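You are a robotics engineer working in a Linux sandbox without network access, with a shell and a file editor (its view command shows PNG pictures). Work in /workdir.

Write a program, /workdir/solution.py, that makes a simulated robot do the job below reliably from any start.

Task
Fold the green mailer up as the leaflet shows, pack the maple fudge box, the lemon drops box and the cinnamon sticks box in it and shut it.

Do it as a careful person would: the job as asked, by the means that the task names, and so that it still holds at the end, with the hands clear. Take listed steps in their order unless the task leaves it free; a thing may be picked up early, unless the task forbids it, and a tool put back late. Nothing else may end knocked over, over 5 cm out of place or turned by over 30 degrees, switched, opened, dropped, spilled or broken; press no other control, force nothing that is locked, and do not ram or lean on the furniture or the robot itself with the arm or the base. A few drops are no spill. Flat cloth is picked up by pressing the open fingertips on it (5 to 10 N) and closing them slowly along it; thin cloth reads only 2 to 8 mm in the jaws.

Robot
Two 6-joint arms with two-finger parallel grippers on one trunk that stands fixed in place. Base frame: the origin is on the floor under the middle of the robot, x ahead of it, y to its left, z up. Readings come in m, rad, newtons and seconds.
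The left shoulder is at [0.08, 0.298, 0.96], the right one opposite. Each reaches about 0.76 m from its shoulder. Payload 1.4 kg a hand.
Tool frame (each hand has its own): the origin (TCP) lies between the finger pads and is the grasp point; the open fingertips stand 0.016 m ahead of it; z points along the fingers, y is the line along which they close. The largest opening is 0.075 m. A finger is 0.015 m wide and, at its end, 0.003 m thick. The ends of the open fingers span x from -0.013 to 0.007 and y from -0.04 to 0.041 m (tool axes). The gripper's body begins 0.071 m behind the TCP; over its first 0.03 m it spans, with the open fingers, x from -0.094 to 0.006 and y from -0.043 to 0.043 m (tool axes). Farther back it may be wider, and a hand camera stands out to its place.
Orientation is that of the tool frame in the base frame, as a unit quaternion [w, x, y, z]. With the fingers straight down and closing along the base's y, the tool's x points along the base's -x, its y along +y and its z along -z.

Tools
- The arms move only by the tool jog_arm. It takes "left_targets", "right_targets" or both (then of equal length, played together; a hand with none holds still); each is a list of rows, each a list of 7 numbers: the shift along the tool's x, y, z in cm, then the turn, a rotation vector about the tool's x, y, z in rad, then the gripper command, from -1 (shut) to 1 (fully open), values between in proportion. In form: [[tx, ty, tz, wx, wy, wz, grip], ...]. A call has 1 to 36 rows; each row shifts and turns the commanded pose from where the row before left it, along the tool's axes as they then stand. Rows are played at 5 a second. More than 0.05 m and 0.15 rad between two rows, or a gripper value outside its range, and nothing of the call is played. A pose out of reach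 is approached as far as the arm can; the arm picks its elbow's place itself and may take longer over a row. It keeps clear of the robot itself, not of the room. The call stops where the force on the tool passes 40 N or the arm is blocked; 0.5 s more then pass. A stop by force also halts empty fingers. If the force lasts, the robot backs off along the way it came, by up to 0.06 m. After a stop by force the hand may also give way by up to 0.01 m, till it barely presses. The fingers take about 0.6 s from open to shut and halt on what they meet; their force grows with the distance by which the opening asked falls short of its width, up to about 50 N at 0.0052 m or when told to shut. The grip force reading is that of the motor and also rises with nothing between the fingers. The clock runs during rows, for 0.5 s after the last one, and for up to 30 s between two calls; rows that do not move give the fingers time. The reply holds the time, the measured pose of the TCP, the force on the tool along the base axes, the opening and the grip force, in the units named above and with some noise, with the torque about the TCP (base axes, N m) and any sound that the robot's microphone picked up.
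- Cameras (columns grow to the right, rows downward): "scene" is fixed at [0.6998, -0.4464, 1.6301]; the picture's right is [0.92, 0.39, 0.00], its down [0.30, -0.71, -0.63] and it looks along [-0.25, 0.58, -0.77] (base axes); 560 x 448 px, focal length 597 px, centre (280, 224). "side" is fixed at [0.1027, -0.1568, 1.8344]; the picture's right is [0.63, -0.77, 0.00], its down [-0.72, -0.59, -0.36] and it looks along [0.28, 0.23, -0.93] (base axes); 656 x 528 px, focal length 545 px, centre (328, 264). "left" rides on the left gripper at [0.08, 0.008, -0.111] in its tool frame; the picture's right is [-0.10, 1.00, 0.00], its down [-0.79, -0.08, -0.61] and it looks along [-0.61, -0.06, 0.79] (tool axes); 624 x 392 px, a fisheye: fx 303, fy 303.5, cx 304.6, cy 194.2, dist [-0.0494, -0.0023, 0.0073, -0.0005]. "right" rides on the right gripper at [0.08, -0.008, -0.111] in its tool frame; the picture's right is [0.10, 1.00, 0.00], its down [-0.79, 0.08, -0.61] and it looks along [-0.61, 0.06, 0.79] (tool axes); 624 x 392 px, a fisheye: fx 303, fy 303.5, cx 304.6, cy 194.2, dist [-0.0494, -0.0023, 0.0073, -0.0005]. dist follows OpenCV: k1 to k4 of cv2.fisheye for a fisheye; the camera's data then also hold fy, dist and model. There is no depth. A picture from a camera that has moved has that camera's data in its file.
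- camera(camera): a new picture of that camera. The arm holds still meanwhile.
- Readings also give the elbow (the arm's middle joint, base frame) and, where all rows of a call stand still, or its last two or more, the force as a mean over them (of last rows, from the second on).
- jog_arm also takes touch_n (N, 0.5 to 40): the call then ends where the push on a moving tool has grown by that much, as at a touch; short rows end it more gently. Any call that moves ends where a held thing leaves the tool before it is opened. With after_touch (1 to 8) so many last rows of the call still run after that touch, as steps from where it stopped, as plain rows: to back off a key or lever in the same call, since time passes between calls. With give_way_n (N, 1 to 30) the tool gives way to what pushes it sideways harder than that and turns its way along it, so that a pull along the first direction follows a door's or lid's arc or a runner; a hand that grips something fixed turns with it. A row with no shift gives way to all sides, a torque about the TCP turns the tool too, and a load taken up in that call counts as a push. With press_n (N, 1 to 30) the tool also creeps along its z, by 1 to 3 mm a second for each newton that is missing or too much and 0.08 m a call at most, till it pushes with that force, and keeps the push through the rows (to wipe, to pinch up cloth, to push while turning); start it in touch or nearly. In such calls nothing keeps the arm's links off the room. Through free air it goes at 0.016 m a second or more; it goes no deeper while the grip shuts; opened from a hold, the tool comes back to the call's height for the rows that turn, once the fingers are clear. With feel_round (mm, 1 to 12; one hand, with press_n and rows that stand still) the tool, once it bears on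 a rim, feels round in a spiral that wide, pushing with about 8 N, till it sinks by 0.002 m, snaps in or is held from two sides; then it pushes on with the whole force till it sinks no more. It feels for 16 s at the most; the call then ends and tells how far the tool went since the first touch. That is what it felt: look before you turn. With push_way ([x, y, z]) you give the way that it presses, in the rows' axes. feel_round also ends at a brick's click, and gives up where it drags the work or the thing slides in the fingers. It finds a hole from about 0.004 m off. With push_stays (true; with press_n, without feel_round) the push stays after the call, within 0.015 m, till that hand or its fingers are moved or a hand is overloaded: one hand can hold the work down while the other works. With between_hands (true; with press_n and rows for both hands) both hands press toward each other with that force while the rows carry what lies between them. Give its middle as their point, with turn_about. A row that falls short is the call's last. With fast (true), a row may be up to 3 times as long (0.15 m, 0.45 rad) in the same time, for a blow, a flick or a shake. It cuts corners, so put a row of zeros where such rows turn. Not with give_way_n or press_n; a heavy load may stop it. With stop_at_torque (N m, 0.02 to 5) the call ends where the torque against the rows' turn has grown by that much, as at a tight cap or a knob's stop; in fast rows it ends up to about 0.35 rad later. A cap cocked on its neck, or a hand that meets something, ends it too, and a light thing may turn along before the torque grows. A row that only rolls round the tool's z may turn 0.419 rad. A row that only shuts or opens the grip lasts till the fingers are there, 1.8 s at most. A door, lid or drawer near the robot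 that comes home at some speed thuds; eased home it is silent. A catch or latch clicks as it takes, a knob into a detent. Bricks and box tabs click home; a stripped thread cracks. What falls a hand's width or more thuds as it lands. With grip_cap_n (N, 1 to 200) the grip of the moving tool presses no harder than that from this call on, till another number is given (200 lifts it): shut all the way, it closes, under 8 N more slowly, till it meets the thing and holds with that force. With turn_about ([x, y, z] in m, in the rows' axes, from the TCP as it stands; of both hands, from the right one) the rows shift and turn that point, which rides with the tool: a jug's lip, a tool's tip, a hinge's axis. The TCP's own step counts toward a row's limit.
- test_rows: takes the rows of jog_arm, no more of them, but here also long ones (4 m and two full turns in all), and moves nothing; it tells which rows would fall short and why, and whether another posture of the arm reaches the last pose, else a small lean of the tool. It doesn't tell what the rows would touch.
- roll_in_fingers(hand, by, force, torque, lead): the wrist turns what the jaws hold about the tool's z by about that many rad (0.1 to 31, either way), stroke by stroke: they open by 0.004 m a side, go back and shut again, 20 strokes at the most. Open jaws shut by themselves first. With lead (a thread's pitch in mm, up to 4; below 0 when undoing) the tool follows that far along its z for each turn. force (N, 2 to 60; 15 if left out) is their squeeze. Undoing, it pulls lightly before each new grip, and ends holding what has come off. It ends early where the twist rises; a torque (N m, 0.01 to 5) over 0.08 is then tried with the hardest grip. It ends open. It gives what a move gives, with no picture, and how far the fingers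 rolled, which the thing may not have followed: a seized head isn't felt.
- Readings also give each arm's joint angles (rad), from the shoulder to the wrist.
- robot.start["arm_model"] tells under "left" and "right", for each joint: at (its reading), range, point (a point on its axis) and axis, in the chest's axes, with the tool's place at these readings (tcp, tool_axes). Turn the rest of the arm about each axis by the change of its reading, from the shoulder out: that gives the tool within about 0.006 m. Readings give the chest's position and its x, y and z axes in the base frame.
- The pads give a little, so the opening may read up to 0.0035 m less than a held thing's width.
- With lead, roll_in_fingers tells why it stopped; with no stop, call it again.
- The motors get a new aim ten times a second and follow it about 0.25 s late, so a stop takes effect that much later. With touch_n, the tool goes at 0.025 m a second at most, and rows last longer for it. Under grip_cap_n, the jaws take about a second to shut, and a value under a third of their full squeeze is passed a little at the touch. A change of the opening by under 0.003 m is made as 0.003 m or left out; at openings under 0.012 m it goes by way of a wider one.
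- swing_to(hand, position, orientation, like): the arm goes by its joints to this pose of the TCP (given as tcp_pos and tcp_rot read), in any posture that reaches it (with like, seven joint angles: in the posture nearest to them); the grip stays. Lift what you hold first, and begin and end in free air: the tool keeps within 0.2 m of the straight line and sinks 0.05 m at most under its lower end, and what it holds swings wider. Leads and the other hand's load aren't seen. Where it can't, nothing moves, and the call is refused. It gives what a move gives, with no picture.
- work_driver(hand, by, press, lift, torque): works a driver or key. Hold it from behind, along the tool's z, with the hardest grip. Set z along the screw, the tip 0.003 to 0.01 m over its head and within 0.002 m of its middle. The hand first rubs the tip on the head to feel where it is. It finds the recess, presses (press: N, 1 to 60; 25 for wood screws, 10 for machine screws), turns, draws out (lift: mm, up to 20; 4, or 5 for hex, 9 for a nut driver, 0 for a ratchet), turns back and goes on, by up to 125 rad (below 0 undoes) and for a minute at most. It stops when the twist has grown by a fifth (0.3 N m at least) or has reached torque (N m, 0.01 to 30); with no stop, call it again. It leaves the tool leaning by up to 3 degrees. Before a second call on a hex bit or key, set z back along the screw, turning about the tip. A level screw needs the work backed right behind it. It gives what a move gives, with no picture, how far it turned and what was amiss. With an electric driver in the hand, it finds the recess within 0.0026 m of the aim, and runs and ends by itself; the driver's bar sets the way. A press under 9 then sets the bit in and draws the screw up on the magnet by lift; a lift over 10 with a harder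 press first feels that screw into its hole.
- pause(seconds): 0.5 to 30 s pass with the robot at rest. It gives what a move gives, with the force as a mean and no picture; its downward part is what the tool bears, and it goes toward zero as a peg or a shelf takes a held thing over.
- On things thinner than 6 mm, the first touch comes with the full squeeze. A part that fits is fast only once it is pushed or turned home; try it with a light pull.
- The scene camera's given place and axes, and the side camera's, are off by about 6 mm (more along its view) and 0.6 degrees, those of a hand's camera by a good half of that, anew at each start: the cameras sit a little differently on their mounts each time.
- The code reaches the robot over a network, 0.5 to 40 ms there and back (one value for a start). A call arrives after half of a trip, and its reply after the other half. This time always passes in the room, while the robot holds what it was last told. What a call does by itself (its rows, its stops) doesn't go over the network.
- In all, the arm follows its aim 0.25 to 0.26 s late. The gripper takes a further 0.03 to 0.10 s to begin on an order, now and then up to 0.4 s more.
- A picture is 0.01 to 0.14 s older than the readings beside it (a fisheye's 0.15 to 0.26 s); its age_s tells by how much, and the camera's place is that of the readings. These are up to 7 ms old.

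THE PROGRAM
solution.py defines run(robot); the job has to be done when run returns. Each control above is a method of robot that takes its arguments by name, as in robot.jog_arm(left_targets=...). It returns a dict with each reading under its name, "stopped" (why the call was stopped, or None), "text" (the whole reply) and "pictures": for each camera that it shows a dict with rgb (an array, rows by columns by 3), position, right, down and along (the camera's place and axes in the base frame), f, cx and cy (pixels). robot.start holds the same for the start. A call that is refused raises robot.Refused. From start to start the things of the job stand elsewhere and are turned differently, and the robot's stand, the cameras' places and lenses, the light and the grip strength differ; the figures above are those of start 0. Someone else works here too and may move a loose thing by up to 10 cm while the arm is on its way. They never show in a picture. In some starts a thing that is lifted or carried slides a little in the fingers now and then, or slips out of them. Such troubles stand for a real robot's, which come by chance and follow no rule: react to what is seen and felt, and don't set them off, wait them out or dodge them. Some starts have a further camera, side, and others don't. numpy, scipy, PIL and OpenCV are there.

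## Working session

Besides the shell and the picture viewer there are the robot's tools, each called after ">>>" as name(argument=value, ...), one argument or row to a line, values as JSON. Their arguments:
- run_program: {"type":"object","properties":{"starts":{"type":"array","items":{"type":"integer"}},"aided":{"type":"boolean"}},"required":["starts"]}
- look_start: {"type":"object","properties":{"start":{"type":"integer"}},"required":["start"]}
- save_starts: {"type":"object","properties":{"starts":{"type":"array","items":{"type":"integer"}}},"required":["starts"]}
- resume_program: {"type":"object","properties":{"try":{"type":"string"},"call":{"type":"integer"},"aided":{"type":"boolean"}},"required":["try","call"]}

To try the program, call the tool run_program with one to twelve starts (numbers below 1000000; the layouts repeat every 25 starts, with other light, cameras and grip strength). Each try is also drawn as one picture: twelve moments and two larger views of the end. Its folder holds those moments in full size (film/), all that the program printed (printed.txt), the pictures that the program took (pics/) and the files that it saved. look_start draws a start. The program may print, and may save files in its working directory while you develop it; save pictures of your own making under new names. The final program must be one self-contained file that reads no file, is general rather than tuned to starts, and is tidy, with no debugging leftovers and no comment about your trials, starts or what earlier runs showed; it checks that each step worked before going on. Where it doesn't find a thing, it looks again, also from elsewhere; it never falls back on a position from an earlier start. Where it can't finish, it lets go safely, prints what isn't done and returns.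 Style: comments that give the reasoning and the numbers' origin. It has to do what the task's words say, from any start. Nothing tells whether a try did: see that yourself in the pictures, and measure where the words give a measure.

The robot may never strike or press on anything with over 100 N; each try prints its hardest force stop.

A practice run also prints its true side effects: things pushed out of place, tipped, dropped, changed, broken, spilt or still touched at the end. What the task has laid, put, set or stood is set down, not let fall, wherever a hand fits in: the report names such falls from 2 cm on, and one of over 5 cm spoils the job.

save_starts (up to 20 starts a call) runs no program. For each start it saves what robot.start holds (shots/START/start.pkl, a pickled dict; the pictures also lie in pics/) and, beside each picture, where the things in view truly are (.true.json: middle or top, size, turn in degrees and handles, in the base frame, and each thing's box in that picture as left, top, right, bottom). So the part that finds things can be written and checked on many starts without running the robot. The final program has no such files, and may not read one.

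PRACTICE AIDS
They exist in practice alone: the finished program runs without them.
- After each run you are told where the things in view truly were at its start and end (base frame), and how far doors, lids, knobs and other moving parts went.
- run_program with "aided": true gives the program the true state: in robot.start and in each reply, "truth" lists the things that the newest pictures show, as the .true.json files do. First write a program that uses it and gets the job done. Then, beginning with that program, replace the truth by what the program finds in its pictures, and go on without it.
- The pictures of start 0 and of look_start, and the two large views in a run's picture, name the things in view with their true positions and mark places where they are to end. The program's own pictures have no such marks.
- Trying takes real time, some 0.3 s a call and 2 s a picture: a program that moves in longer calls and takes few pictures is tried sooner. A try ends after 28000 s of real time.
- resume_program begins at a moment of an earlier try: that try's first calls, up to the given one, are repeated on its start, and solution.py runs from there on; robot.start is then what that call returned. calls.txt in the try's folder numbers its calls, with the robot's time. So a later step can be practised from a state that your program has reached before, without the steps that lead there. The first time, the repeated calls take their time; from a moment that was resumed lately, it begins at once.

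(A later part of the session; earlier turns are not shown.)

```bash
cd /workdir; cat src/i_pack.py src/k_folds.py
```

```text
# ----------------------------------------------------------------- packing
# The three boxes, in the task's order: length, width and hue (degrees), as the pictures show them. They only fit as a stack.
BOXES = {'maple fudge': (0.115, 0.052, 47), 'lemon drops': (0.100, 0.054, 80), 'cinnamon sticks': (0.108, 0.045, 7)}
BOX_HEIGHT = 0.016
STACK_AT = np.array([0, -0.002, 0])    # a little to the front, so that the hand clears the lid
GRIP_HEIGHT = 0.006    # of the fingertips over a box's underside; any lower, and the hand meets the mailer's walls
FAR_GRIP = 42    # mm from a box's middle; the whole finger is then still on the shortest box
TABLE_FRICTION, DRAG_PRESS = 0.45, 7    # card on the table, measured by dragging; a lighter press (N) is lost in the joints' friction


def box_grips():
    """Grips across a box's width, as orientations, tool points (the middle of its underside) and costs."""
    options, along = family(Y, range(-60, 61, 5), [0]), np.array([0, -12, 12, -22, 22, -32, 32, -FAR_GRIP, FAR_GRIP]) / 1000
    options, along = np.repeat(options, len(along), 0), np.tile(along, len(options))
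    lowest = finger_points(0 * options[:, 0], options, 0)[..., 2].min(-1)
    tcp = along[:, None] * X + (GRIP_HEIGHT - lowest)[:, None] * Z
    return options, -np.einsum('nji,nj->ni', options, tcp), 0.1 * np.abs(along) + 0.00004 * from_upright(options)


GRIPS = box_grips()


class Box:
    def __init__(self, name):
        self.name, (self.length, self.width, self.hue) = name, BOXES[name]
        self.place, self.bottom, self.packed = None, None, False
        self.half = np.array([self.length, self.width, 0]) / 2
        self.points = np.array([self.half * [x, y, 0] + z * Z for x in (-1, -0.5, 0, 0.5, 1) for y in (-1, 1) for z in (0, BOX_HEIGHT)])

    def block(self):
        return np.r_[self.place[:2], self.bottom], axes_of(self.place), -self.half, self.half + BOX_HEIGHT * Z


def set_job(bottom):
    """Taking a box from a level top, or putting it there."""
    low = Step(bottom * Z, FULL_OPEN, None, ('table',))
    return Job([low.but(point=low.point + 0.05 * Z), low], *GRIPS)


def stack_job(m, box, level):
    low = Step(STACK_AT + (TABLE + CARD + level * BOX_HEIGHT) * Z, box.width + 0.006 + 0.004 * level, m, ('front', 'back', 'floor', 'table'))
    return Job([low.but(point=STACK_AT + (TABLE + 0.095) * Z), low.but(point=STACK_AT + (TABLE + 0.06) * Z), low], *GRIPS)


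def plan_freeing(room, mailer, box):
    """A box that no grip can get at may be drawn clear under pressing fingertips: gives that stroke and the shifts along its way."""
    around, options = room.with_mailer(mailer).without(box.name), family(X, range(-30, 31, 10), [0])
    top = Step((box.bottom + BOX_HEIGHT) * Z, 0.04, None, force=-DRAG_PRESS * Z)
    press = Job([top.but(point=top.point + 0.06 * Z, force=0 * Z), top], options, SHUT_TIP + lowest_corner(options), 0.00005 * from_upright(options))
    shifts = 0.015 * np.array(list(itertools.product(range(-5, 6), range(-5, 6), [0])))
    ways = box.place + shifts[:, None] * np.linspace(0, 1, 9)[:, None]
    gap = (around.without('board') if box.bottom > TABLE else around).gap(to_room(ways[..., None, :], box.points + box.bottom * Z)).min(-1)
    origin, axes, _, high = room.blocks['board']
    middles = ways[:, -1] * [1, 1, 0] + TABLE * Z
    borne = (high - np.abs((middles - origin) @ axes))[:, :2].min(1) if box.bottom > TABLE else room.inland(middles)
    rank = np.max([set_job(box.bottom).rank(around, hand, ways[:, -1]).max(1) for hand in HANDS], 0)
    gain = rank + np.minimum(gap[:, -1], 0.028) - 0.1 * np.linalg.norm(shifts, axis=1)    # the open jaws reach 0.022 m beyond a box
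    stay = len(shifts) // 2
    good = (gain > gain[stay] + 0.005) & (gap.min(1) > min(gap[stay, 0] - 0.001, 0.005)) & (borne > min(0.03, borne[stay] - 0.001))
    for way in ways[good][np.argsort(-gain[good])]:
        for hand in HANDS:
            score = press.rank(around, hand, way).min(0)
            if score.max() > -1:
                return Stroke(press, hand, score.argmax(), score.max(), box.place), way - box.place
    return None


def grip_stroke(job, hand, grip, score, place):
    return Stroke(job, hand, np.flatnonzero(job.kept == grip)[0], score, place)


class Transfer:
    """A box's way into the mailer: in one grip if that suits both ends, else by a spot on the table where such a grip can take it again."""

    def __init__(self, mailer, box, level):
        self.box, self.ends = box, np.array([box.place, box.place + np.pi * Z])
        self.fetch, self.stack, self.table = set_job(box.bottom), stack_job(mailer.placed(), box, level), set_job(TABLE)

    def price(self, room, mailer):
        """Ranks the grips at both ends, and gives what speaks against this place of the mailer."""
        self.around = room.with_mailer(mailer).without(self.box.name)
        self.fetching = {hand: offered_ranks(self.fetch, self.around, hand, self.ends) for hand in HANDS}
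        self.stacking = {hand: offered_ranks(self.stack, room.without(self.box.name), hand, mailer.place) for hand in HANDS}
        self.direct = max((both.max(), hand, *np.unravel_index(both.argmax(), both.shape))
                          for hand in HANDS for both in [np.minimum(self.fetching[hand], self.stacking[hand])])
        fetch, stack = (max(ranks.max() for ranks in by_hand.values()) for by_hand in (self.fetching, self.stacking))
        return ROOMY - max(self.direct[0], min(fetch, stack) - 0.006 if stack > 0 else -1)

    def by_table(self):
        """The nearest spot that one grip can bring the box to, and from which another can take it into the mailer."""
        enough = min(0.001, max(ranks.max() for ranks in self.fetching.values()) - 0.002)
        for spot in self.around.free_spots(self.box):
            if min(np.linalg.norm(spot[:2] - base[:2]) for base in BASE.values()) > 0.5:    # the reach of an upright hand
                continue
            both = np.array([spot, spot + np.pi * Z])
            there = {hand: offered_ranks(self.table, self.around, hand, both) for hand in HANDS}
            if max(np.minimum(there[hand], self.stacking[hand]).max() for hand in HANDS) < 0:
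                continue
            for hand in HANDS:
                scores = np.minimum(self.fetching[hand][:, None], there[hand])
                if scores.max() > enough:
                    end, way, grip = np.unravel_index(scores.argmax(), scores.shape)
                    return (grip_stroke(self.fetch, hand, grip, scores.max(), self.ends[end]),
                            grip_stroke(self.table, hand, grip, scores.max(), both[way]))
        return None

    def plan(self, room, mailer):
        """The strokes that take the box and put it down, in the mailer or on the way there."""
        if self.price(room, mailer) > 1:
            return None
        score, hand, end, grip = self.direct
        direct = score > -1 and (grip_stroke(self.fetch, hand, grip, score, self.ends[end]), grip_stroke(self.stack, hand, grip, score, mailer.place))
        return direct if score > -0.002 else self.by_table() or direct


# --------------------------------------------------- the folds, in their order
class Fold:
    """The work on one crease: its strokes, how they are played, the angles that they leave and the least that will do."""

    def __init__(self, name, least, act, jobs, result, holds=None, hands=HANDS, locks=False, easing=0):
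        self.name, self.least, self.act, self.jobs = name, least, act, jobs
        self.result, self.holds, self.hands, self.locks = result, holds, hands, locks
        self.easing = easing    # where pictures hardly tell the angle, the stroke is made once for certain, and so much less will do with each try

    def done(self, mailer, tries):
        return bool(tries or not self.easing) and mailer.angle(self.name) >= self.least - self.easing * tries


def strip_holds(m):
    return hold_jobs(m, -1) + hold_jobs(m, 1)


def strip_pinch(side):
    strip = [f'{part} {side}' for part in ('inner', 'top', 'outer')]
    return Fold(strip[0], 12, 'pinch', lambda m: pinch_jobs(m, strip[0], [(SIDES[side] * 171.5, 0)], (*strip, 'table')), {strip[0]: 22})


def both_ears(wall, angle):
    return {f'{wall} ear {side}': angle for side in SIDES}


def ear_folds(side, holds, hand, leaning):
    """The push on an ear leaves its wall leaning at some angle."""
    return [Fold(name, 78, 'push', lambda m, name=name: ear_jobs(m, name, 152), {name: 87, PANELS[name].parent: leaning}, holds, [hand])
            for name in (f'back ear {side}', f'front ear {side}')]


def strip_fold(side, holds, hand):
    result = {f'outer {side}': 90, f'top {side}': 79, f'inner {side}': 101, f'front ear {side}': 90, f'back ear {side}': 90, 'front': 89, 'back': 89}
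    return Fold(f'outer {side}', 85, 'roll_strip', lambda m: strip_jobs(m, side), result, holds, [hand], locks=True)


def wing_fold(side, hand):
    """Under 92 degrees, a wing comes down on top of the side wall."""
    return Fold('wing ' + side, 92, 'push', lambda m: wing_jobs(m, side, 158), {'wing ' + side: 98}, handle_jobs, [hand])


BESIDE_FRONT = ('front ear L', 'front ear R', 'outer L', 'outer R', 'floor', 'front', 'table')
BESIDE_BACK = ('back ear L', 'back ear R', 'wing L', 'wing R', 'outer L', 'outer R', 'back', 'table')
# A wall is first raised by an ear: there, both fingertips find an edge.
FRONT = [Fold('front', 12, 'pinch_ear', lambda m: pinch_jobs(m, 'front', [(-105, -55), (105, -55)], BESIDE_FRONT), {'front': 20}),
         Fold('front', 55, 'raise_front', lambda m: pinch_jobs(m, 'front', [(x, -57.5) for x in (-70, -30, 30, 70)], BESIDE_FRONT, True), {'front': 73}),
         strip_pinch('R')]
# The strips' ends are pinched up early, while nothing stands in the hand's way; the right one then also
# clears the boxes' board. Where a wall is folded nearly flat, its ears meet the side strips and are bent back.
WALLS = [strip_pinch('L'),
         Fold('back', 12, 'pinch_ear', lambda m: pinch_jobs(m, 'back', [(-108, 55), (108, 55)], BESIDE_BACK), {'back': 19}),
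         Fold('back', 50, 'swing', lambda m: back_jobs(m, 128), {'back': 66, 'lid': 0}, strip_holds),
         Fold('back', 84, 'swing_over', lambda m: lid_jobs(m, 154), {'back': 91, 'lid': -31, **both_ears('back', -39)}, strip_holds, ['left']),
         Fold('front', 84, 'push_over', lambda m: front_jobs(m, 155), {'front': 93, **both_ears('front', -37)}, strip_holds, ['left']),
         *ear_folds('L', strip_holds, 'left', 78),
         *(Fold(wall, 86, 'nudge', lambda m, wall=wall: nudge_jobs(m, wall), {wall: 91}, strip_holds, ['left'], easing=1.5) for wall in ('back', 'front')),
         strip_fold('L', strip_holds, 'left')]
RIGHT_SIDE = [*ear_folds('R', side_wall_jobs, 'right', 89), strip_fold('R', side_wall_jobs, 'right')]
# The tuck flap is only half folded: its spring is what holds the lid shut.
LID = [Fold('tuck', 55, 'swing', lambda m: tuck_jobs(m, 118), {'tuck': 69, 'lid': -38}, handle_jobs),
       wing_fold('L', 'left'), wing_fold('R', 'right'),
       Fold('lid', 85, 'shut', shut_jobs, {'lid': 91, 'tuck': 90, 'wing L': 95, 'wing R': 95})]


# ---------------------------------------------------------- where to work
GRAZE = 0.006    # the room's blocks are this much larger than the things, so a way may cut into them that far


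class Ways:
    """The mailer's cheapest ways to all places of a grid round it; the closer a way passes anything, the more it costs."""

    def __init__(self, room, mailer, handles, turning, tilted):
        half = np.array([26, 26, 30 * turning])
        self.cells = np.indices(2 * half + 1).reshape(3, -1).T - half
        self.places, self.start = mailer.place + self.cells * [0.01, 0.01, 4 * DEG], len(self.cells) // 2
        middles, (gap, level) = self.places[:, :2], np.full((2, len(self.cells)), -9.0)
        reach = cdist(middles, [base[:2] for base in BASE.values()]).min(1)
        near = (reach < 0.5) & (middles[:, 0] > 0.19) & (np.linalg.norm(middles - room.cleared[:2], axis=1) < 0.26)
        near &= np.abs(self.places[:, 2] + np.pi / 3) < max(1.3, abs(mailer.yaw + np.pi / 3) + 0.01)    # the lid stays on the far side
        near |= np.abs(self.cells[:, :2]).max(1) < 11 * (not near[self.start])    # someone may have pushed it out of these bounds
        for part in np.array_split(np.flatnonzero(near), 20):
            level[part] = room.fits(mailer, self.places[part])
            gap[part] = room.fits(mailer, self.places[part], True) if tilted else level[part]
        if handles:    # close to the trunk, no hand has room at a wall; that hardly depends on y
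            row, held = near & (self.cells[:, 1] == 0) & (middles[:, 0] < 0.36), np.ones(len(gap), bool)
            held[row] = np.max([job.rank(room.bare(), hand, self.places[row]).max(1) for job in handles for hand in HANDS], 0) > -1
            gap[~held.reshape(2 * half + 1).all(1, keepdims=True).repeat(2 * half[1] + 1, 1).ravel()] = -9
        free = gap > min(-GRAZE, gap[self.start] - 0.002)
        nodes, toll = np.flatnonzero(free), 1 + (np.maximum(0.024 - gap, 0) / 0.005) ** 2    # pictures place things within some 0.01 m
        steps = np.array(list(itertools.product((-1, 0, 1), repeat=3)))
        cells = self.cells[nodes, None] + steps
        a, b = np.repeat(nodes, len(steps)), np.ravel_multi_index((cells + half).reshape(-1, 3).T, 2 * half + 1, mode='clip')
        length = 0.01 * np.linalg.norm(self.cells[a] - self.cells[b], axis=1)
        graph = csr_matrix(((length * (toll[a] + toll[b]) / 2)[free[b]], (a[free[b]], b[free[b]])), (len(gap),) * 2)
        self.cost, self.before = dijkstra(graph, indices=self.start, return_predecessors=True)
        self.restful = np.isfinite(self.cost) & (level > min(0.004, level[self.start] - 0.001))

    def ends(self, strides):
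        """Some of the places at which the mailer may stand, and what it costs to go there, as metres of spare room."""
        ends = np.flatnonzero(self.restful & np.all(self.cells % strides == 0, 1))
        return self.places[ends], 0.01 * self.cost[ends] + 0.002 * (ends != self.start)

    def to(self, place):
        nodes = [np.abs(self.places - place).sum(1).argmin()]
        while nodes[-1] != self.start:
            nodes.append(self.before[nodes[-1]])
        way = self.places[nodes[::-1]]
        for _ in range(3):    # rounds off the grid's corners
            way[1:-1] += (way[:-2] + way[2:] - 2 * way[1:-1]) / 4
        return way


def top_rank(room, jobs, hand, places):
    return np.max([job.rank(room, hand, places, care=0.6).max(1, initial=-1) for job in jobs], 0)


def folding_places(room, mailer, ways, folds):
    """Places at which all these folds can be made, each with its cost, the roomiest first."""
    places, cost = ways.ends(2 if ways.cells[:, 2].any() else 1)
    if mailer.flat():    # the walls are folded with the lid away from the robot, so it had better turn that way at once
        cost += 0.01 * np.abs(places[:, 2] + np.pi / 2)
    shape, tasks = mailer.placed(), []
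    for fold in folds:
        tasks.append((fold.jobs(shape), fold.holds and fold.holds(shape), fold.hands))
        shape = shape.bent(fold.result)
    for jobs, _, hands in sorted(tasks, key=lambda task: sum(job.spare.size * len(job.steps) for job in task[0])):
        score = np.max([top_rank(room, jobs, hand, places) for hand in hands], 0)
        places, cost = (a[score > -1] for a in (places, cost - score))
    for k in np.argsort(cost)[:40]:
        if all(best_pair(room, jobs, holds, places[k], hands, 60 if room.daring else 4)[1] for jobs, holds, hands in tasks if holds):
            yield cost[k], places[k]


def packing_places(room, mailer, ways, boxes):
    """Places at which the boxes still outside can be packed, with as few as can be put down on the way."""
    places, cost = ways.ends([4, 4, 5])
    transfers = [Transfer(mailer, box, level) for level, box in enumerate(boxes) if not box.packed]
    found = []
    for place, price in zip(places[np.argsort(cost)], np.sort(cost)):
        if len(found) > 5 and price > min(total for total, _ in found):
            break
        for transfer in transfers[::-1]:
            price += transfer.price(room, mailer.placed(place))
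            if price > 1:
                break
        else:
            found.append((price, place))
    for price, place in sorted(found, key=lambda pair: pair[0]):
        if all(transfer.plan(room, mailer.placed(place)) for transfer in transfers):
            yield price, place


def in_one_hand(room, jobs, way):
    """Grips that follow a way one after the other, each as far as it can."""
    ranks, legs, at = [(job, hand, job.rank(room, hand, way)) for job in jobs for hand in HANDS], [], 0
    while at < len(way) - 1:
        end, score, k, job, hand = max(((at + (worst > -1).sum(), worst[worst > -1].min(initial=1), k, job, hand) for job, hand, rank in ranks
                                        for k, worst in enumerate(np.minimum.accumulate(rank[at:]).T)), key=lambda found: found[:2])
        if end < at + 2:
            return None
        legs.append(([Stroke(job, hand, k, score, way[at])], way[at + 1:end]))
        at = end - 1
    return legs


def in_both_hands(room, jobs, way):
    """Card that one hand presses on the table does not turn along with it; two hands far apart do turn it."""
    def best(job, hand, part, rest=None):
        rank = job.rank(room, hand, part[::-2], rest).min(0)
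        return Stroke(job, hand, rank.argmax(), rank.max(), part[0])
    if np.ptp(way[:, 2]) < DEG:
        return in_one_hand(room, jobs, way)
    for count in sorted({len(way), min(len(way), 12), min(len(way), 6)})[::-1]:
        part, pairs = way[:count], []
        for first in (best(job, 'right', part) for job in jobs):
            if first.score > -1:
                rest = first.bulk(part[::3])
                for job in jobs:
                    lever = np.linalg.norm(job.steps[-1].point - first.steps[-1].point)
                    if lever > 0.18 and (second := best(job, 'left', part, rest)).score > -1:
                        pairs.append((min(first.score, second.score) + 0.01 * lever, [first, second]))
        if pairs:
            later = in_both_hands(room, jobs, way[count - 1:])
            return None if later is None else [(max(pairs, key=lambda pair: pair[0])[1], part[1:]), *later]
    return None


def plan_slide(room, mailer, search, things, pressed):
    """The legs of the mailer's way to the best place that a search offers: the grips of each, the places that it passes, and whether it is tilted.

    Turning the blank with both hands, or tilting it, has to gain some room to be worth the trouble."""
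    def offers(handles, turning, tilted, trouble):
        jobs = [job for job in handles(mailer.placed()) if len(job.kept)]
        ways = Ways(room, mailer, [] if pressed else jobs, turning, tilted)
        for cost, place in itertools.islice(search(room, mailer, ways, things), 12):
            yield cost + trouble, ways.to(place), jobs, tilted
    kinds = [(drag_jobs, False, False, 0), (drag_jobs, True, False, 0.008)] if pressed else [(handle_jobs, True, False, 0)]
    if not pressed and mailer.angle('back') < 30:
        kinds.append((front_wall_jobs, True, True, 0.01))
    for _, way, jobs, tilted in heapq.merge(*(offers(*kind) for kind in kinds), key=lambda offer: offer[0]):
        if len(way) == 1:
            return []
        legs = jobs and (in_both_hands if pressed else in_one_hand)(room, jobs, way)
        if legs:
            return [(strokes, part, tilted and room.fits(mailer, part).min() < ROOMY) for strokes, part in legs]
    return None
```

```bash
cd /workdir; cat src/n_job.py src/e_plan.py
```

```text
# ------------------------------------------------------------------ the job
class Packer(Hands):
    """The steps of the job. Each is looked at afterwards, and tried anew where it has not worked."""

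    chance = np.random.default_rng(0)

    def relocate(self, search, things, pressed=False):
        """Slides the mailer to the first place that a search offers and to which there is a way."""
        for _ in range(4):
            self.release()
            legs = plan_slide(self.room, self.mailer, search, things, pressed)
            if legs is None:
                break
            print('relocate', [([s.hand for s in S], *way[-1][:2].round(3).tolist(), round(way[-1][2] / DEG), t) for S, way, t in legs])    #D
            try:
                for strokes, way, tilted in legs:
                    self.slide(strokes, way, tilted)
                    self.review(strokes[-1].hand, {})
                return True
            except Failed as trouble:
                print(f'While moving the mailer: {trouble}.')
                self.review(strokes[-1].hand, {})
        return False

    def dare(self):
        """From now on, plans with smaller margins. Tells whether that is new."""
        new, self.room.daring = not self.room.daring, DARING
        print('DARING', new)    #D
        return new

    def make_room_for(self, folds):
        """One place for all these folds if there is any, else one for the first few."""
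        counts = sorted({min(len(folds), n) for n in (99, 5, 3, 1)}, reverse=True)
        while not any(self.relocate(folding_places, folds[:n], pressed) for pressed in (False, True)[int(self.mailer.flat()):] for n in counts):
            if not self.dare():
                raise NoPlace(f'there is no place at which the {folds[0].name} can be folded')

    def review(self, hand, result):
        """Inspects the mailer; if it is not made out, once more with both hands out of the way."""
        try:
            self.inspect(hand, result)
        except Failed as trouble:
            print(f'While looking: {trouble}.')
            self.hands_off()
            self.inspect(other(hand), result)

    def ready(self, fold, tries):
        """Gives a stroke for a fold, if there is one here; the other hand then holds the mailer, if that is needed."""
        def jobs():    # after some tries, the next best strokes get their turn
            found = fold.jobs(self.mailer.placed())
            for job in found:
                job.cost = job.cost + self.chance.uniform(0, 0.002 * max(tries - 2, 0))
            return found
        if self.holder and fold.holds and other(self.holder.hand) in fold.hands:
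            rest = self.bulk(self.holder.hand)
            for stroke in best_strokes(self.room, jobs(), other(self.holder.hand), self.mailer.place, rest, 3):
                if apart(stroke.bulk(), rest) > 0.012:
                    return stroke
        self.release()
        _, stroke, hold = best_pair(self.room, jobs(), fold.holds and fold.holds(self.mailer.placed()), self.mailer.place, fold.hands)
        if hold:
            self.park(stroke.hand)
            self.grab(hold)
        return stroke

    def make(self, fold, later):
        """Works on a crease until the pictures show it folded and, if it locks, until it has been heard to."""
        loose, moved, self.clicks = False, False, 0
        for tries in range(13):
            if fold.done(self.mailer, tries) and not loose:
                return
            if tries == 12:
                raise Failed(f'the {fold.name} does not stay folded')
            stroke, result = None, {}
            try:
                stroke = self.ready(fold, tries)
                if not stroke:
                    if not (moved and self.dare()):    # a place that was chosen for this very fold can lack but little
                        self.make_room_for([fold, *later])
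                    moved = True
                    continue
                print(f'--- {fold.name} {fold.act} {stroke.hand} {stroke.score * 1000:.0f}')    #D
                result, loose = fold.result, fold.locks
                getattr(self, fold.act)(stroke)
                loose = False
            except NoPlace:
                raise
            except Failed as trouble:
                print(f'While folding the {fold.name}: {trouble}.')
                result = {} if isinstance(trouble, Moved) else result
                if loose and result:    # a strip that looked folded may have sprung open, to about 55 degrees at each crease
                    self.eyes.expect({name: 55 for name in SUBTREE[fold.name] if self.mailer.angle(name) > 55}, 8)
            self.review(stroke.hand if stroke else self.free_hands()[0], result)
            if fold.done(self.mailer, tries) and not loose:    # what a fold does to the other creases is surer than a poor view of them
                others = {name: angle for name, angle in result.items() if 'ear' in name != fold.name and abs(self.mailer.angle(name) - angle) > 12}
                self.eyes.expect(*((fold.result, 1) if fold.locks else (others, 4)))

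    def fold_all(self, folds):
        self.make_room_for(folds)
        for k, fold in enumerate(folds):
            self.make(fold, folds[k + 1:])
        self.release()

    def free(self, box):
        """Draws a box clear of whatever keeps the fingers from it."""
        plan = plan_freeing(self.room, self.mailer, box)
        if plan:
            print('--- free', box.name, plan[0].hand, plan[1][-1])    #D
            try:
                self.draw_box(*plan, box)
            except Failed as trouble:
                print(f'While drawing the {box.name} box clear: {trouble}.')
            self.locate(box)
        return bool(plan)

    def pack(self, box, level):
        """Works on a box until the pictures show it inside the mailer."""
        for _ in range(10):
            plan = Transfer(self.mailer, box, level).plan(self.room, self.mailer)
            if not plan:
                moves = (self.relocate(packing_places, self.boxes[:n]) for n in range(len(self.boxes), level, -1))
                if not (self.free(box) or any(moves) or self.dare()):
                    break
                continue
            fetch, put = plan
            print(f'--- {box.name} {fetch.hand} {fetch.score * 1000:.0f}', put.steps[0].mailer is not None)    #D
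            try:
                self.lift_box(fetch, box)
                put.shift_load((fetch.tip - put.tip) @ put.R[0])
                self.set_box(put, box)
            except Failed as trouble:
                print(f'While packing the {box.name} box: {trouble}.')
                self.unload(fetch, box)
            self.review(fetch.hand, {})
            self.locate(box)
            if box.packed:
                return
        raise Failed(f'the {box.name} box is not in the mailer')

    def prepare_packing(self):    #D
        for box in self.boxes:    #D
            self.locate(box)    #D
        self.relocate(packing_places, self.boxes)    #D

    def pack_all(self):
        for box in self.boxes:
            self.locate(box)
        self.relocate(packing_places, self.boxes)
        for level, box in enumerate(self.boxes):
            self.pack(box, level)

    def shut_lid(self):
        self.fold_all(LID)
        for hand in HANDS:
            self.park(hand)
        self.wait(3)    # a lid that is not held by its tuck comes up again
        self.review(HANDS[0], {'lid': self.mailer.angle('lid')})
        self.make(LID[-1], [])

    def hands_off(self):
        """Lets go of everything and takes both hands away."""
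        for act in (self.release, *(functools.partial(step, hand) for step in (self.lower_load, self.park) for hand in HANDS)):
            try:
                act()
            except Failed as trouble:
                print(f'While taking the hands away: {trouble}.')


def run(robot):
    packer = Packer(robot)
    steps = [('finding the things', packer.survey), ('calibrating the hands', packer.calibrate),
             ('raising the front wall', lambda: packer.fold_all(FRONT)), ('folding the walls', lambda: packer.fold_all(WALLS)),
             ('folding the right side', lambda: packer.fold_all(RIGHT_SIDE)), ('packing the boxes', packer.pack_all), ('shutting the lid', packer.shut_lid)]
    try:
        while steps:
            steps[0][1]()
            del steps[0]
        print('The mailer is folded, packed and shut.')
    except Exception as trouble:    # whatever it is, the hands still have to let go
        print(f'Stopped, since {trouble}. Not done: {", ".join(name for name, _ in steps)}.')
    packer.hands_off()


# ---------------------------------------------------------------- planning
# The trunk's plate, the two arm mounts and the mast: test_rows refuses poses within about
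# 0.02 m of these boxes. The plate itself, as the pictures show it, is thicker; flat card fits under it.
TRUNK = [((-0.1, -0.42, 0.81), (0.148, 0.42, 0.85)), ((0.01, 0.255, 0.85), (0.105, 0.345, 1.0)),
         ((0.01, -0.345, 0.85), (0.105, -0.255, 1.0)), ((-0.1, -0.05, 0.85), (0.04, 0.05, 1.8))]
PLATE = (-0.1, -0.44, 0.788), (0.152, 0.44, 0.862)
ROOMY = 0.012    # more spare room than this is no better
DARING = 0.0035    # the part of each margin that may be given up where nothing fits otherwise
TILT = 0.14    # rad; carried by its front wall with the right side up by this, the blank clears the boxes on their board


def finger_gap(local, opening):
    """Distance from points in tool axes to the nearer finger, below zero inside it."""
    depth = TIP - local[..., 2]
    out = np.abs(local[..., 1]) - opening / 2
    thick, back = (np.interp(depth, FIN[:, 0] / 1000, FIN[:, k] / 1000) for k in (1, 2))
    return np.max([-depth, depth - 0.085, local[..., 0] - 0.006, 0.72 * (back - local[..., 0]), -out, 0.95 * (out - thick)], 0)


def hand_room(p, R, opening, mailer, touch=()):
    """Spare room (m) between tool poses and the mailer or the table; what is meant to be touched counts as roomy."""
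    centres, tips = p[:, None] + HAND_BALLS[:, :3] @ np.swapaxes(R, -1, -2), finger_points(p, R, opening)
    spare = [(centres[..., 2] - HAND_BALLS[:, 3]).min(-1) - TABLE - 0.004,
             tips[..., 2].min(-1) - TABLE + 0.014 * ('table' in touch)]
    rail = p[:, None] + RAIL_POINTS @ np.swapaxes(R, -1, -2)
    spare.append(rail[..., 2].min(-1) - TABLE - 0.002)
    if mailer is not None:
        spare += [(mailer.gap(centres, PANELS) - HAND_BALLS[:, 3]).min(-1) - 0.002, mailer.gap(rail, PANELS).min(-1)]
        rims = mailer.rims()
        rims = rims[np.all((rims > rail.min((0, 1)) - 0.02) & (rims < rail.max((0, 1)) + 0.02), 1)]
        spare.append(box_gap((rims - p[:, None]) @ R, *RAIL).min(-1, initial=1))
        for names, grace in (([n for n in PANELS if n not in touch], 0), ([n for n in PANELS if n in touch], 0.014)):
            if names:
                rims = mailer.rims(names)
                rims = rims[np.all((rims > tips.min((0, 1)) - 0.02) & (rims < tips.max((0, 1)) + 0.02), 1)]
                spare.append(mailer.gap(tips, names).min(-1) + grace)
                spare.append(finger_gap((rims - p[:, None]) @ R, opening).min(-1, initial=1) + grace)
    return np.min(spare, 0)


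class Room:
    """Everything but the mailer that an arm has to keep clear of."""

    def __init__(self, heed, daring=0.0):
        self.heed, self.daring = heed, daring    # heed is called now and then during long searches
        self.blocks = {}    # things on the table: origin, axes, low corner, high corner
        self.edges = []    # of the table: a point, and the way onto the table
        self.cleared = None    # where the flat blank lay at first: nothing else stands there

    def set_edges(self, edges):
        """Beside the table, there may be things that are somewhat higher than its top."""
        self.edges = edges
        for side, (point, way) in zip(SIDES, edges[1:]):
            self.blocks[side] = point - 0.025 * way, np.c_[way, np.cross(Z, way), Z], np.array([-0.5, -1, -0.5]), np.array([0, 1, 0.065])

    def with_mailer(self, mailer):
        """The room with the folded-up tray and each panel of its lid as further blocks, as wide as a far-reaching hand strays."""
        room = copy.copy(self)
        room.blocks = {**self.blocks, 'tray': (mailer.origin, mailer.axes, -TRAY * [1, 1, 0], TRAY)}
        for name in SUBTREE['lid']:
            (R, t), corners = mailer.frames[name], PANELS[name].corners
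            room.blocks[name] = t, R, corners.min(0) - 0.013, corners.max(0) + 0.013
        return room

    def bare(self):
        """The room with nothing but the robot in it."""
        return Room(self.heed, self.daring)

    def without(self, name):
        room = copy.copy(self)
        room.blocks = {key: block for key, block in self.blocks.items() if key != name}
        return room

    def free_spots(self, box):
        """Places on the table where a box can be put aside, the nearest to it first."""
        grid = np.array(list(itertools.product(np.arange(-0.21, 0.22, 0.03), np.arange(-0.12, 0.28, 0.03), [0])))
        spots = np.array([[x, y, yaw * DEG] for x, y, _ in to_room(self.cleared, grid) for yaw in range(-90, 90, 30)])
        points = to_room(spots[:, None], box.points + TABLE * Z)
        spots = spots[(self.gap(points).min(1) > 0.03) & (self.inland(points).min(1) > 0.02)]
        return spots[np.argsort(np.linalg.norm(spots[:, :2] - box.place[:2], axis=1), kind='stable')]

    def gap(self, points, guard=0.0, steep=1.0):
        self.heed()
        gaps = [box_gap(points, low, high) - guard for low, high in TRUNK] + [box_gap(points, *PLATE, steep=steep)]
        gaps += [box_gap(points, low, high, origin, axes, steep) for origin, axes, low, high in self.blocks.values()]
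        return np.min(gaps, 0)

    def least_gap(self, places, points, steep=1.0):
        """The least gap of some points of the mailer at each place; a tenth of them tell where all are needed."""
        gap = self.gap(to_room(places[:, None], points[::10]), 0, steep).min(-1, initial=1)
        near = (gap > -0.02) & (gap < 0.06)
        gap[near] = self.gap(to_room(places[near, None], points), 0, steep).min(-1, initial=1)
        return gap

    def inland(self, points):
        """How far points lie from the table's edges."""
        return np.min([(points - point) @ way for point, way in self.edges] + [np.ones(points.shape[:-1])], 0)

    def fits(self, mailer, places, tilted=False):
        """The mailer's gap to everything else at each place, or less where its floor is near the table's edge.

        Heights count fourfold: card that slides a little too low over a thing sweeps it along all the way."""
        rims = mailer.placed().rims()[::2]
        rims[:, 2] += tilted * np.maximum(0, (rims - [-0.2, -0.057, 0]) @ [TILT, -TILT / 2, 0])    # the left strip and the lid still drag
        return np.minimum(self.least_gap(places, rims, 4), 0.008 + self.inland(to_room(places[:, None], PANELS['floor'].corners)).min(-1))
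< truncated lines 291-295 >
...re kept for the readings' errors."""
        p, R, _, _ = forward(hand, q)
        centres, radii = arm_balls(hand, q)
        tips = hand_corners(p, R, opening)
        points, size = np.concatenate([centres, tips], -2), np.r_[radii + 0.004, np.zeros(tips.shape[-2])]
        gap = self.gap(points, guard - self.daring) - size
        gap[..., len(radii) - 2:len(radii)] = 1    # the upper arm stands on its mount
        spare = [0.12 * (joint_room(q) - 0.03), (centres[..., 2] - radii).min(-1) - table - 0.004, gap.min(-1)]
        if rest is not None:
            gaps = cdist(points.reshape(-1, 3), rest[0]) - rest[1]
            spare.append((gaps.min(-1).reshape(gap.shape) - size).min(-1) - 0.018 + self.daring)
        if mailer is not None:
            links = slice(len(HAND_BALLS), None)
            local = (centres[:, links] - (place * [1, 1, 0])[..., None, :]) @ axes_of(place)
            spare.append((mailer.gap(local, PANELS) - radii[links]).min(-1) - 0.006)
        return np.min(spare, 0) + self.daring


def arm_bulk(hand, q, opening):
    """An arm as an obstacle for the other one."""
    centres, radii = arm_balls(hand, q)
    p, R, _, _ = forward(hand, q)
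    fins = np.array([[x, s * (opening * 500 + y), z] for s in (1, -1)
                     for x, y, z in ((-2, 2, 8), (-6, 4, -10), (-8, 6, -30), (-30, 6, -30), (-8, 10, -55), (-45, 10, -55), (-80, 10, -60))])
    return np.vstack([centres, p + fins @ R.T / 1000]), np.r_[radii, [0.008, 0.012, 0.015, 0.015, 0.018, 0.018, 0.018] * 2]


def apart(a, b):
    """The gap between two sets of balls."""
    return (cdist(a[0], b[0]) - a[1][:, None] - b[1]).min()


def spread(along, most, rolls=24, step=10):
    """Tool orientations whose fingers point within so many degrees of a direction."""
    first = tool_axes(along, np.cross(along, [0.6, 0.48, 0.64]))
    out = []
    for lean in np.arange(0, most + 1, step) * DEG:
        for way in np.linspace(0, 2 * np.pi, max(1, round(2 * np.pi * np.sin(lean) / (step * DEG))), endpoint=False):
            out.append(first @ turn(lean * np.array([np.cos(way), np.sin(way), 0])))
    spins = np.array([turn(2 * np.pi * k / rolls * Z) for k in range(rolls)])
    return (np.array(out)[:, None] @ spins).reshape(-1, 3, 3)


def family(close, leans, tilts, along=-Z):
    """Orientations that close along a direction, either way round: leant about it, then tilted toward it."""
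    side = unit(np.cross(close, along))
    return np.array([turn(side * tilt * DEG) @ turn(close * lean * DEG) @ tool_axes(along, way * close)
                     for way in (1, -1) for lean in leans for tilt in tilts])


def axes_of(place):
    c, s = np.cos(place[..., 2, None]), np.sin(place[..., 2, None])
    return np.stack([c * X + s * Y, c * Y - s * X, Z + 0 * c], -1)


def to_room(place, p, R=None):
    """From the frame of something that stands at x, y and yaw to the base frame."""
    place = np.asarray(place, float)
    axes = axes_of(place)
    p = (axes @ p[..., None])[..., 0] + place * [1, 1, 0]
    return p if R is None else (p, axes @ R)


class Step:
    """One waypoint of a stroke: where a point of the tool is to be, for an orientation yet to be chosen.

    A tool point's y counts in half openings, so that it rides on a finger. With against, the
    fingers stand back from the point as far as their shape needs to just touch that panel.
    """

    def __init__(self, point, opening, mailer, touch=(), against=None, swing=np.eye(3),
                 force=0 * Z, torque=0 * Z, shut=False, back=0.0, aside=0 * Z):
        self.point, self.opening, self.mailer, self.touch, self.against = point, opening, mailer, touch, against
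        self.swing, self.force, self.torque, self.shut, self.back, self.aside = swing, force, torque, shut, back, aside

    def but(self, **changes):
        return Step(**{**vars(self), **changes})

    def pose(self, R, tip):
        R = self.swing @ R
        p = self.point - (R @ (tip * [1, self.opening / 2, 1])[..., None])[..., 0]
        if self.against is None:
            return p - self.back * R[..., 2] + self.aside, R
        panel, axes, origin = self.against
        away = unit(np.maximum(-axes[:, 2], [-1, -1, 0]) + 1e-6 * axes @ panel.way)
        walls, limits = np.vstack([panel.normals, -Z]), np.r_[panel.limits, CARD / 2]
        rate, shift = walls @ (away @ axes) + 1e-9, 0
        for side in (1, -1) if self.opening < 0.005 else (tip[..., 1, None, None],):
            points = p[..., None, :] + (FINGER_EDGES + self.opening / 2 * Y) * (X + side * Y + Z) @ np.swapaxes(R, -1, -2)
            ends = (limits - (points - origin) @ axes @ walls.T) / rate
            leave, enter = ends[..., rate > 0].min(-1), ends[..., rate < 0].max(-1, initial=-1)
            shift = np.maximum(shift, np.where(enter < leave, leave, 0).max(-1))
        return p + shift[..., None] * away - self.back * R[..., 2] + self.aside, R


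class Job:
    """A stroke in the mailer's own frame, with those hand orientations that fit the mailer's shape."""

    def __init__(self, steps, options, tips, cost=0, tip_first=()):
        tips, cost = np.broadcast_to(tips, (len(options), 3)), cost + np.zeros(len(options))
        for step in tip_first:    # here the fingertip itself should push, not the finger's side
            p, R = step.pose(options, tips)
            cost = cost + 0.5 * np.linalg.norm(p + (R @ (tips * [1, step.opening / 2, 1])[..., None])[..., 0] - step.point, axis=1)
        alive, spare = np.flatnonzero(cost < 0.012), np.full(len(options), ROOMY)
        for step in steps[::-1]:
            if len(alive):
                spare[alive] = np.minimum(spare[alive], hand_room(*step.pose(options[alive], tips[alive]), step.opening, step.mailer, step.touch))
                alive = alive[spare[alive] > -0.003]
        alive = alive[spare[alive] > min(0, spare[alive].max(initial=-1) - 0.002)]    # if none is clear of the card, it may be grazed
        self.kept, self.offered = alive, len(options)
        self.steps, self.options, self.tips, self.cost, self.spare = steps, options[alive], tips[alive], cost[alive], spare[alive]
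        self.poses = [step.pose(self.options, self.tips) for step in steps]

    def swept(self):
        """Points 0.008 m apart on the way of the card's moving edges."""
        states = [step.mailer.state for step in self.steps if step.mailer]
        way = [state for a, b in zip(states, states[1:]) for state in np.linspace(a, b, 2 + int(np.abs(b - a).max() / 0.08))]
        rims = np.array([Mailer(state).rims() for state in way] or [np.zeros((0, 3))])
        points = rims[:, np.linalg.norm(rims - rims[0], axis=2).max(0) > 0.01].reshape(-1, 3)
        return points[np.unique(np.round(points / 0.008), axis=0, return_index=True)[1]]

    def rank(self, room, hand, places, rest=None, care=0.0):
        """For each place of the mailer and each orientation: the spare room less the cost, or -1 where it does not fit.

        With care, the arm's room counts for more than that of the fingers, which is the same at all places."""
        if places.ndim > 1 and len(places) > 1 and len(places) * len(self.spare) > 20000:    # in parts, to save memory
            return np.vstack([self.rank(room, hand, part, rest, care) for part in np.array_split(places, 2)])
        shape = places.shape[:-1] + self.spare.shape
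        at, k = (index.ravel() for index in np.indices((places.size // 3, len(self.spare))))
        places, spare, score = places.reshape(-1, 3)[at], np.full(len(k), ROOMY), np.full(len(k), -1.0)
        alive = np.arange(len(k))
        for thorough, (step, (p, R)) in itertools.product((False, True), list(zip(self.steps, self.poses))):
            if len(alive):
                q = inverse(hand, *to_room(places[alive], p[k[alive]], R[k[alive]]))
                left = np.minimum(0.12 * (joint_room(q) - 0.03), 0.04 * (q[:, 2] - 0.55)) + room.daring    # a bent elbow aims better
                if thorough:
                    left = np.minimum(left, room.clearance(hand, q, step.opening, rest, step.mailer, places[alive], 0.02))
                if thorough and step.force.any():    # a push is asked for as a pose beyond the true one, and the trunk's guard goes by that
                    aim = np.clip(q + step.force[2] * jacobian(hand, q)[:, 2] / STIFFNESS, Q_LOW + 0.2, Q_HIGH - 0.2)
                    left = np.minimum(left, room.bare().clearance(hand, aim, step.opening, guard=0.02, table=0))
                if step.force.any():    # fingers press only where the table is
                    for side in (-0.5, 0.5):
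                        tip = step.point + side * step.opening * R[k[alive], :, 1] * (self.tips[k[alive], 1:2] == 0)
                        left = np.minimum(left, room.inland(to_room(places[alive], tip)) - 0.008)
                spare[alive] = np.minimum(spare[alive], left)
                alive = alive[spare[alive] > 0]
        _, first, same = np.unique(at[alive], return_index=True, return_inverse=True)
        spare[alive] = np.minimum(spare[alive], room.least_gap(places[alive[first]], self.swept)[same] - 0.004 + 3 * room.daring)    # card may brush things
        alive = alive[spare[alive] > 0]
        score[alive] = np.minimum(spare[alive], self.spare[k[alive]]) - self.cost[k[alive]] - care * (ROOMY - spare[alive])
        return score.reshape(shape)


def offered_ranks(job, room, hand, places):
    """A job's ranks in the order of the orientations that it was offered."""
    score = np.full(places.shape[:-1] + (job.offered,), -1.0)
    score[..., job.kept] = job.rank(room, hand, places)
    return score


class Stroke:
    """A job, with the hand and the orientation chosen for it."""

    def __init__(self, job, hand, k, score, place):
        self.job, self.hand, self.score, self.place = job, hand, score, place
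        self.steps, self.R, self.tip = job.steps, job.options[k], job.tips[k]
        self.shift = np.zeros(3)    # corrects for where the arm was found to be
        self.press = PINCH_PRESS    # the most that a pinch may press with

    def pose(self, step):
        return to_room(self.place, *step.pose(self.R, self.tip))

    def joints(self, step):
        return inverse(self.hand, *self.pose(step))

    def shift_load(self, by):
        """The tool point is the middle of a box: moves it along that box, as far as the hand then stays clear of the card."""
        tips, options = self.tip + np.linspace(by, 0, 9)[:, None] * self.R[0], np.tile(self.R, (9, 1, 1))
        spare = np.min([hand_room(*step.pose(options, tips), step.opening, step.mailer, step.touch) for step in self.steps], 0)
        self.tip = tips[np.argmax(spare > min(spare[-1], 0) - 0.003)]

    def bulk(self, places=None):
        """What the other arm has to keep clear of meanwhile, also where the stroke takes the mailer along."""
        card = to_room(self.place, self.job.swept[::5])
        parts = [arm_bulk(self.hand, inverse(self.hand, *to_room(place, *step.pose(self.R, self.tip))), step.opening)
                 for place in ([self.place] if places is None else places) for step in self.steps] + [(card, np.full(len(card), -0.012))]
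        return np.vstack([centres for centres, _ in parts]), np.concatenate([radii for _, radii in parts])


def best_strokes(room, jobs, hand, place, rest=None, count=1):
    found = []
    for job in jobs:
        score = job.rank(room, hand, place, rest)
        found += [Stroke(job, hand, k, score[k], place) for k in np.argsort(-score)[:count] if score[k] > -1]
    return sorted(found, key=lambda stroke: -stroke.score)[:count]


def best_pair(room, jobs, holds, place, hands=HANDS, tries=60):
    """The best stroke for a working hand and, if holds are given, for the hand that holds the mailer meanwhile."""
    best = (-1, None, None)
    for hand in hands:
        for k, work in enumerate(best_strokes(room, jobs, hand, place, None, tries if holds else 1)):
            if work.score <= best[0] or best[1] and k > 3:
                break
            for hold in best_strokes(room, holds, other(hand), place, work.bulk()) if holds else [None]:
                score = min(work.score, hold.score if hold else 1)
                if score > best[0]:
                    best = score, work, hold
    return best


# High and out to the side: clear of the table, of the other arm and of the fixed cameras' view.
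PARK = {'left': np.array([0.9, -0.25, 1.65, 1.3, 0, 0]), 'right': np.array([-0.9, -0.25, 1.65, 1.3, 0, 0])}


def route(room, hand, start, goal, opening, mailer, rest, load=None):
    """A way between two postures through free air, as joint vectors; by other postures where the straight one is blocked."""
    def leg(a, b, step=0.05):
        n = max(1, int(np.ceil(np.abs((b - a) * [1.2, 1.2, 1, 0.8, 0.8, 0.6]).max() / step)))
        return a + (b - a) * np.arange(1, n + 1)[:, None] / n

    def spare(q):
        p, R, _, _ = forward(hand, q)
        gaps = [room.clearance(hand, q, opening, rest, mailer), hand_room(p, R, opening, mailer)]
        if load is not None:
            points = p[:, None] + load @ np.swapaxes(R, -1, -2)
            gaps += [gap.min(-1) - 0.005 for gap in (room.gap(points), mailer.gap(points, PANELS), points[..., 2] - TABLE)]
        return np.min(gaps, 0)
    ends = spare(np.array([start, goal]))

    def clear(a, b):
        q = leg(a, b, 0.03)
        # near its two ends a way may be as tight as they are
        need = np.minimum(0.018, np.min([e - 0.003 + 0.04 * np.abs(q - x).max(1) for e, x in zip(ends, (start, goal))], 0))
        return np.all(spare(q[::5]) > need[::5]) and np.all(spare(q) > need)
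    if clear(start, goal):
        return leg(start, goal, 0.075)
    rng = np.random.default_rng(0)
    trees = [{(): start}, {(): goal}]
    for k in range(1500):
        grow, meet = trees[k % 2], trees[1 - k % 2]
        base = start + (goal - start) * rng.uniform(-0.1, 1.1)
        lift = np.array([0, -1, -0.1, 0.5, 0, 0]) * rng.uniform(0, 0.9)
        q = np.clip(base + lift + rng.normal(0, min(0.5, 0.12 + k / 500), 6), Q_LOW + 0.2, Q_HIGH - 0.2)
        key = min(grow, key=lambda n: np.abs(grow[n] - q).sum())
        q = grow[key] + (q - grow[key]) * min(1, rng.uniform(0.3, 1.5) / np.abs(q - grow[key]).max())
        if not clear(grow[key], q):
            continue
        key += (k,)
        grow[key] = q
        near = min(meet, key=lambda n: np.abs(meet[n] - q).sum())
        if clear(q, meet[near]):
            way = [grow[key[:i]] for i in range(len(key) + 1)] + [meet[near[:i]] for i in range(len(near), -1, -1)]
            way, short = way[::-1] if k % 2 else way, [start]
            while len(way) > 1:
                way = way[next(i for i in range(len(way) - 1, 0, -1) if i == 1 or clear(way[0], way[i])):]
                short.append(way[0])
            return np.vstack([leg(a, b, 0.075) for a, b in zip(short, short[1:])])
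    raise Failed(f'no free way for the {hand} arm')
```

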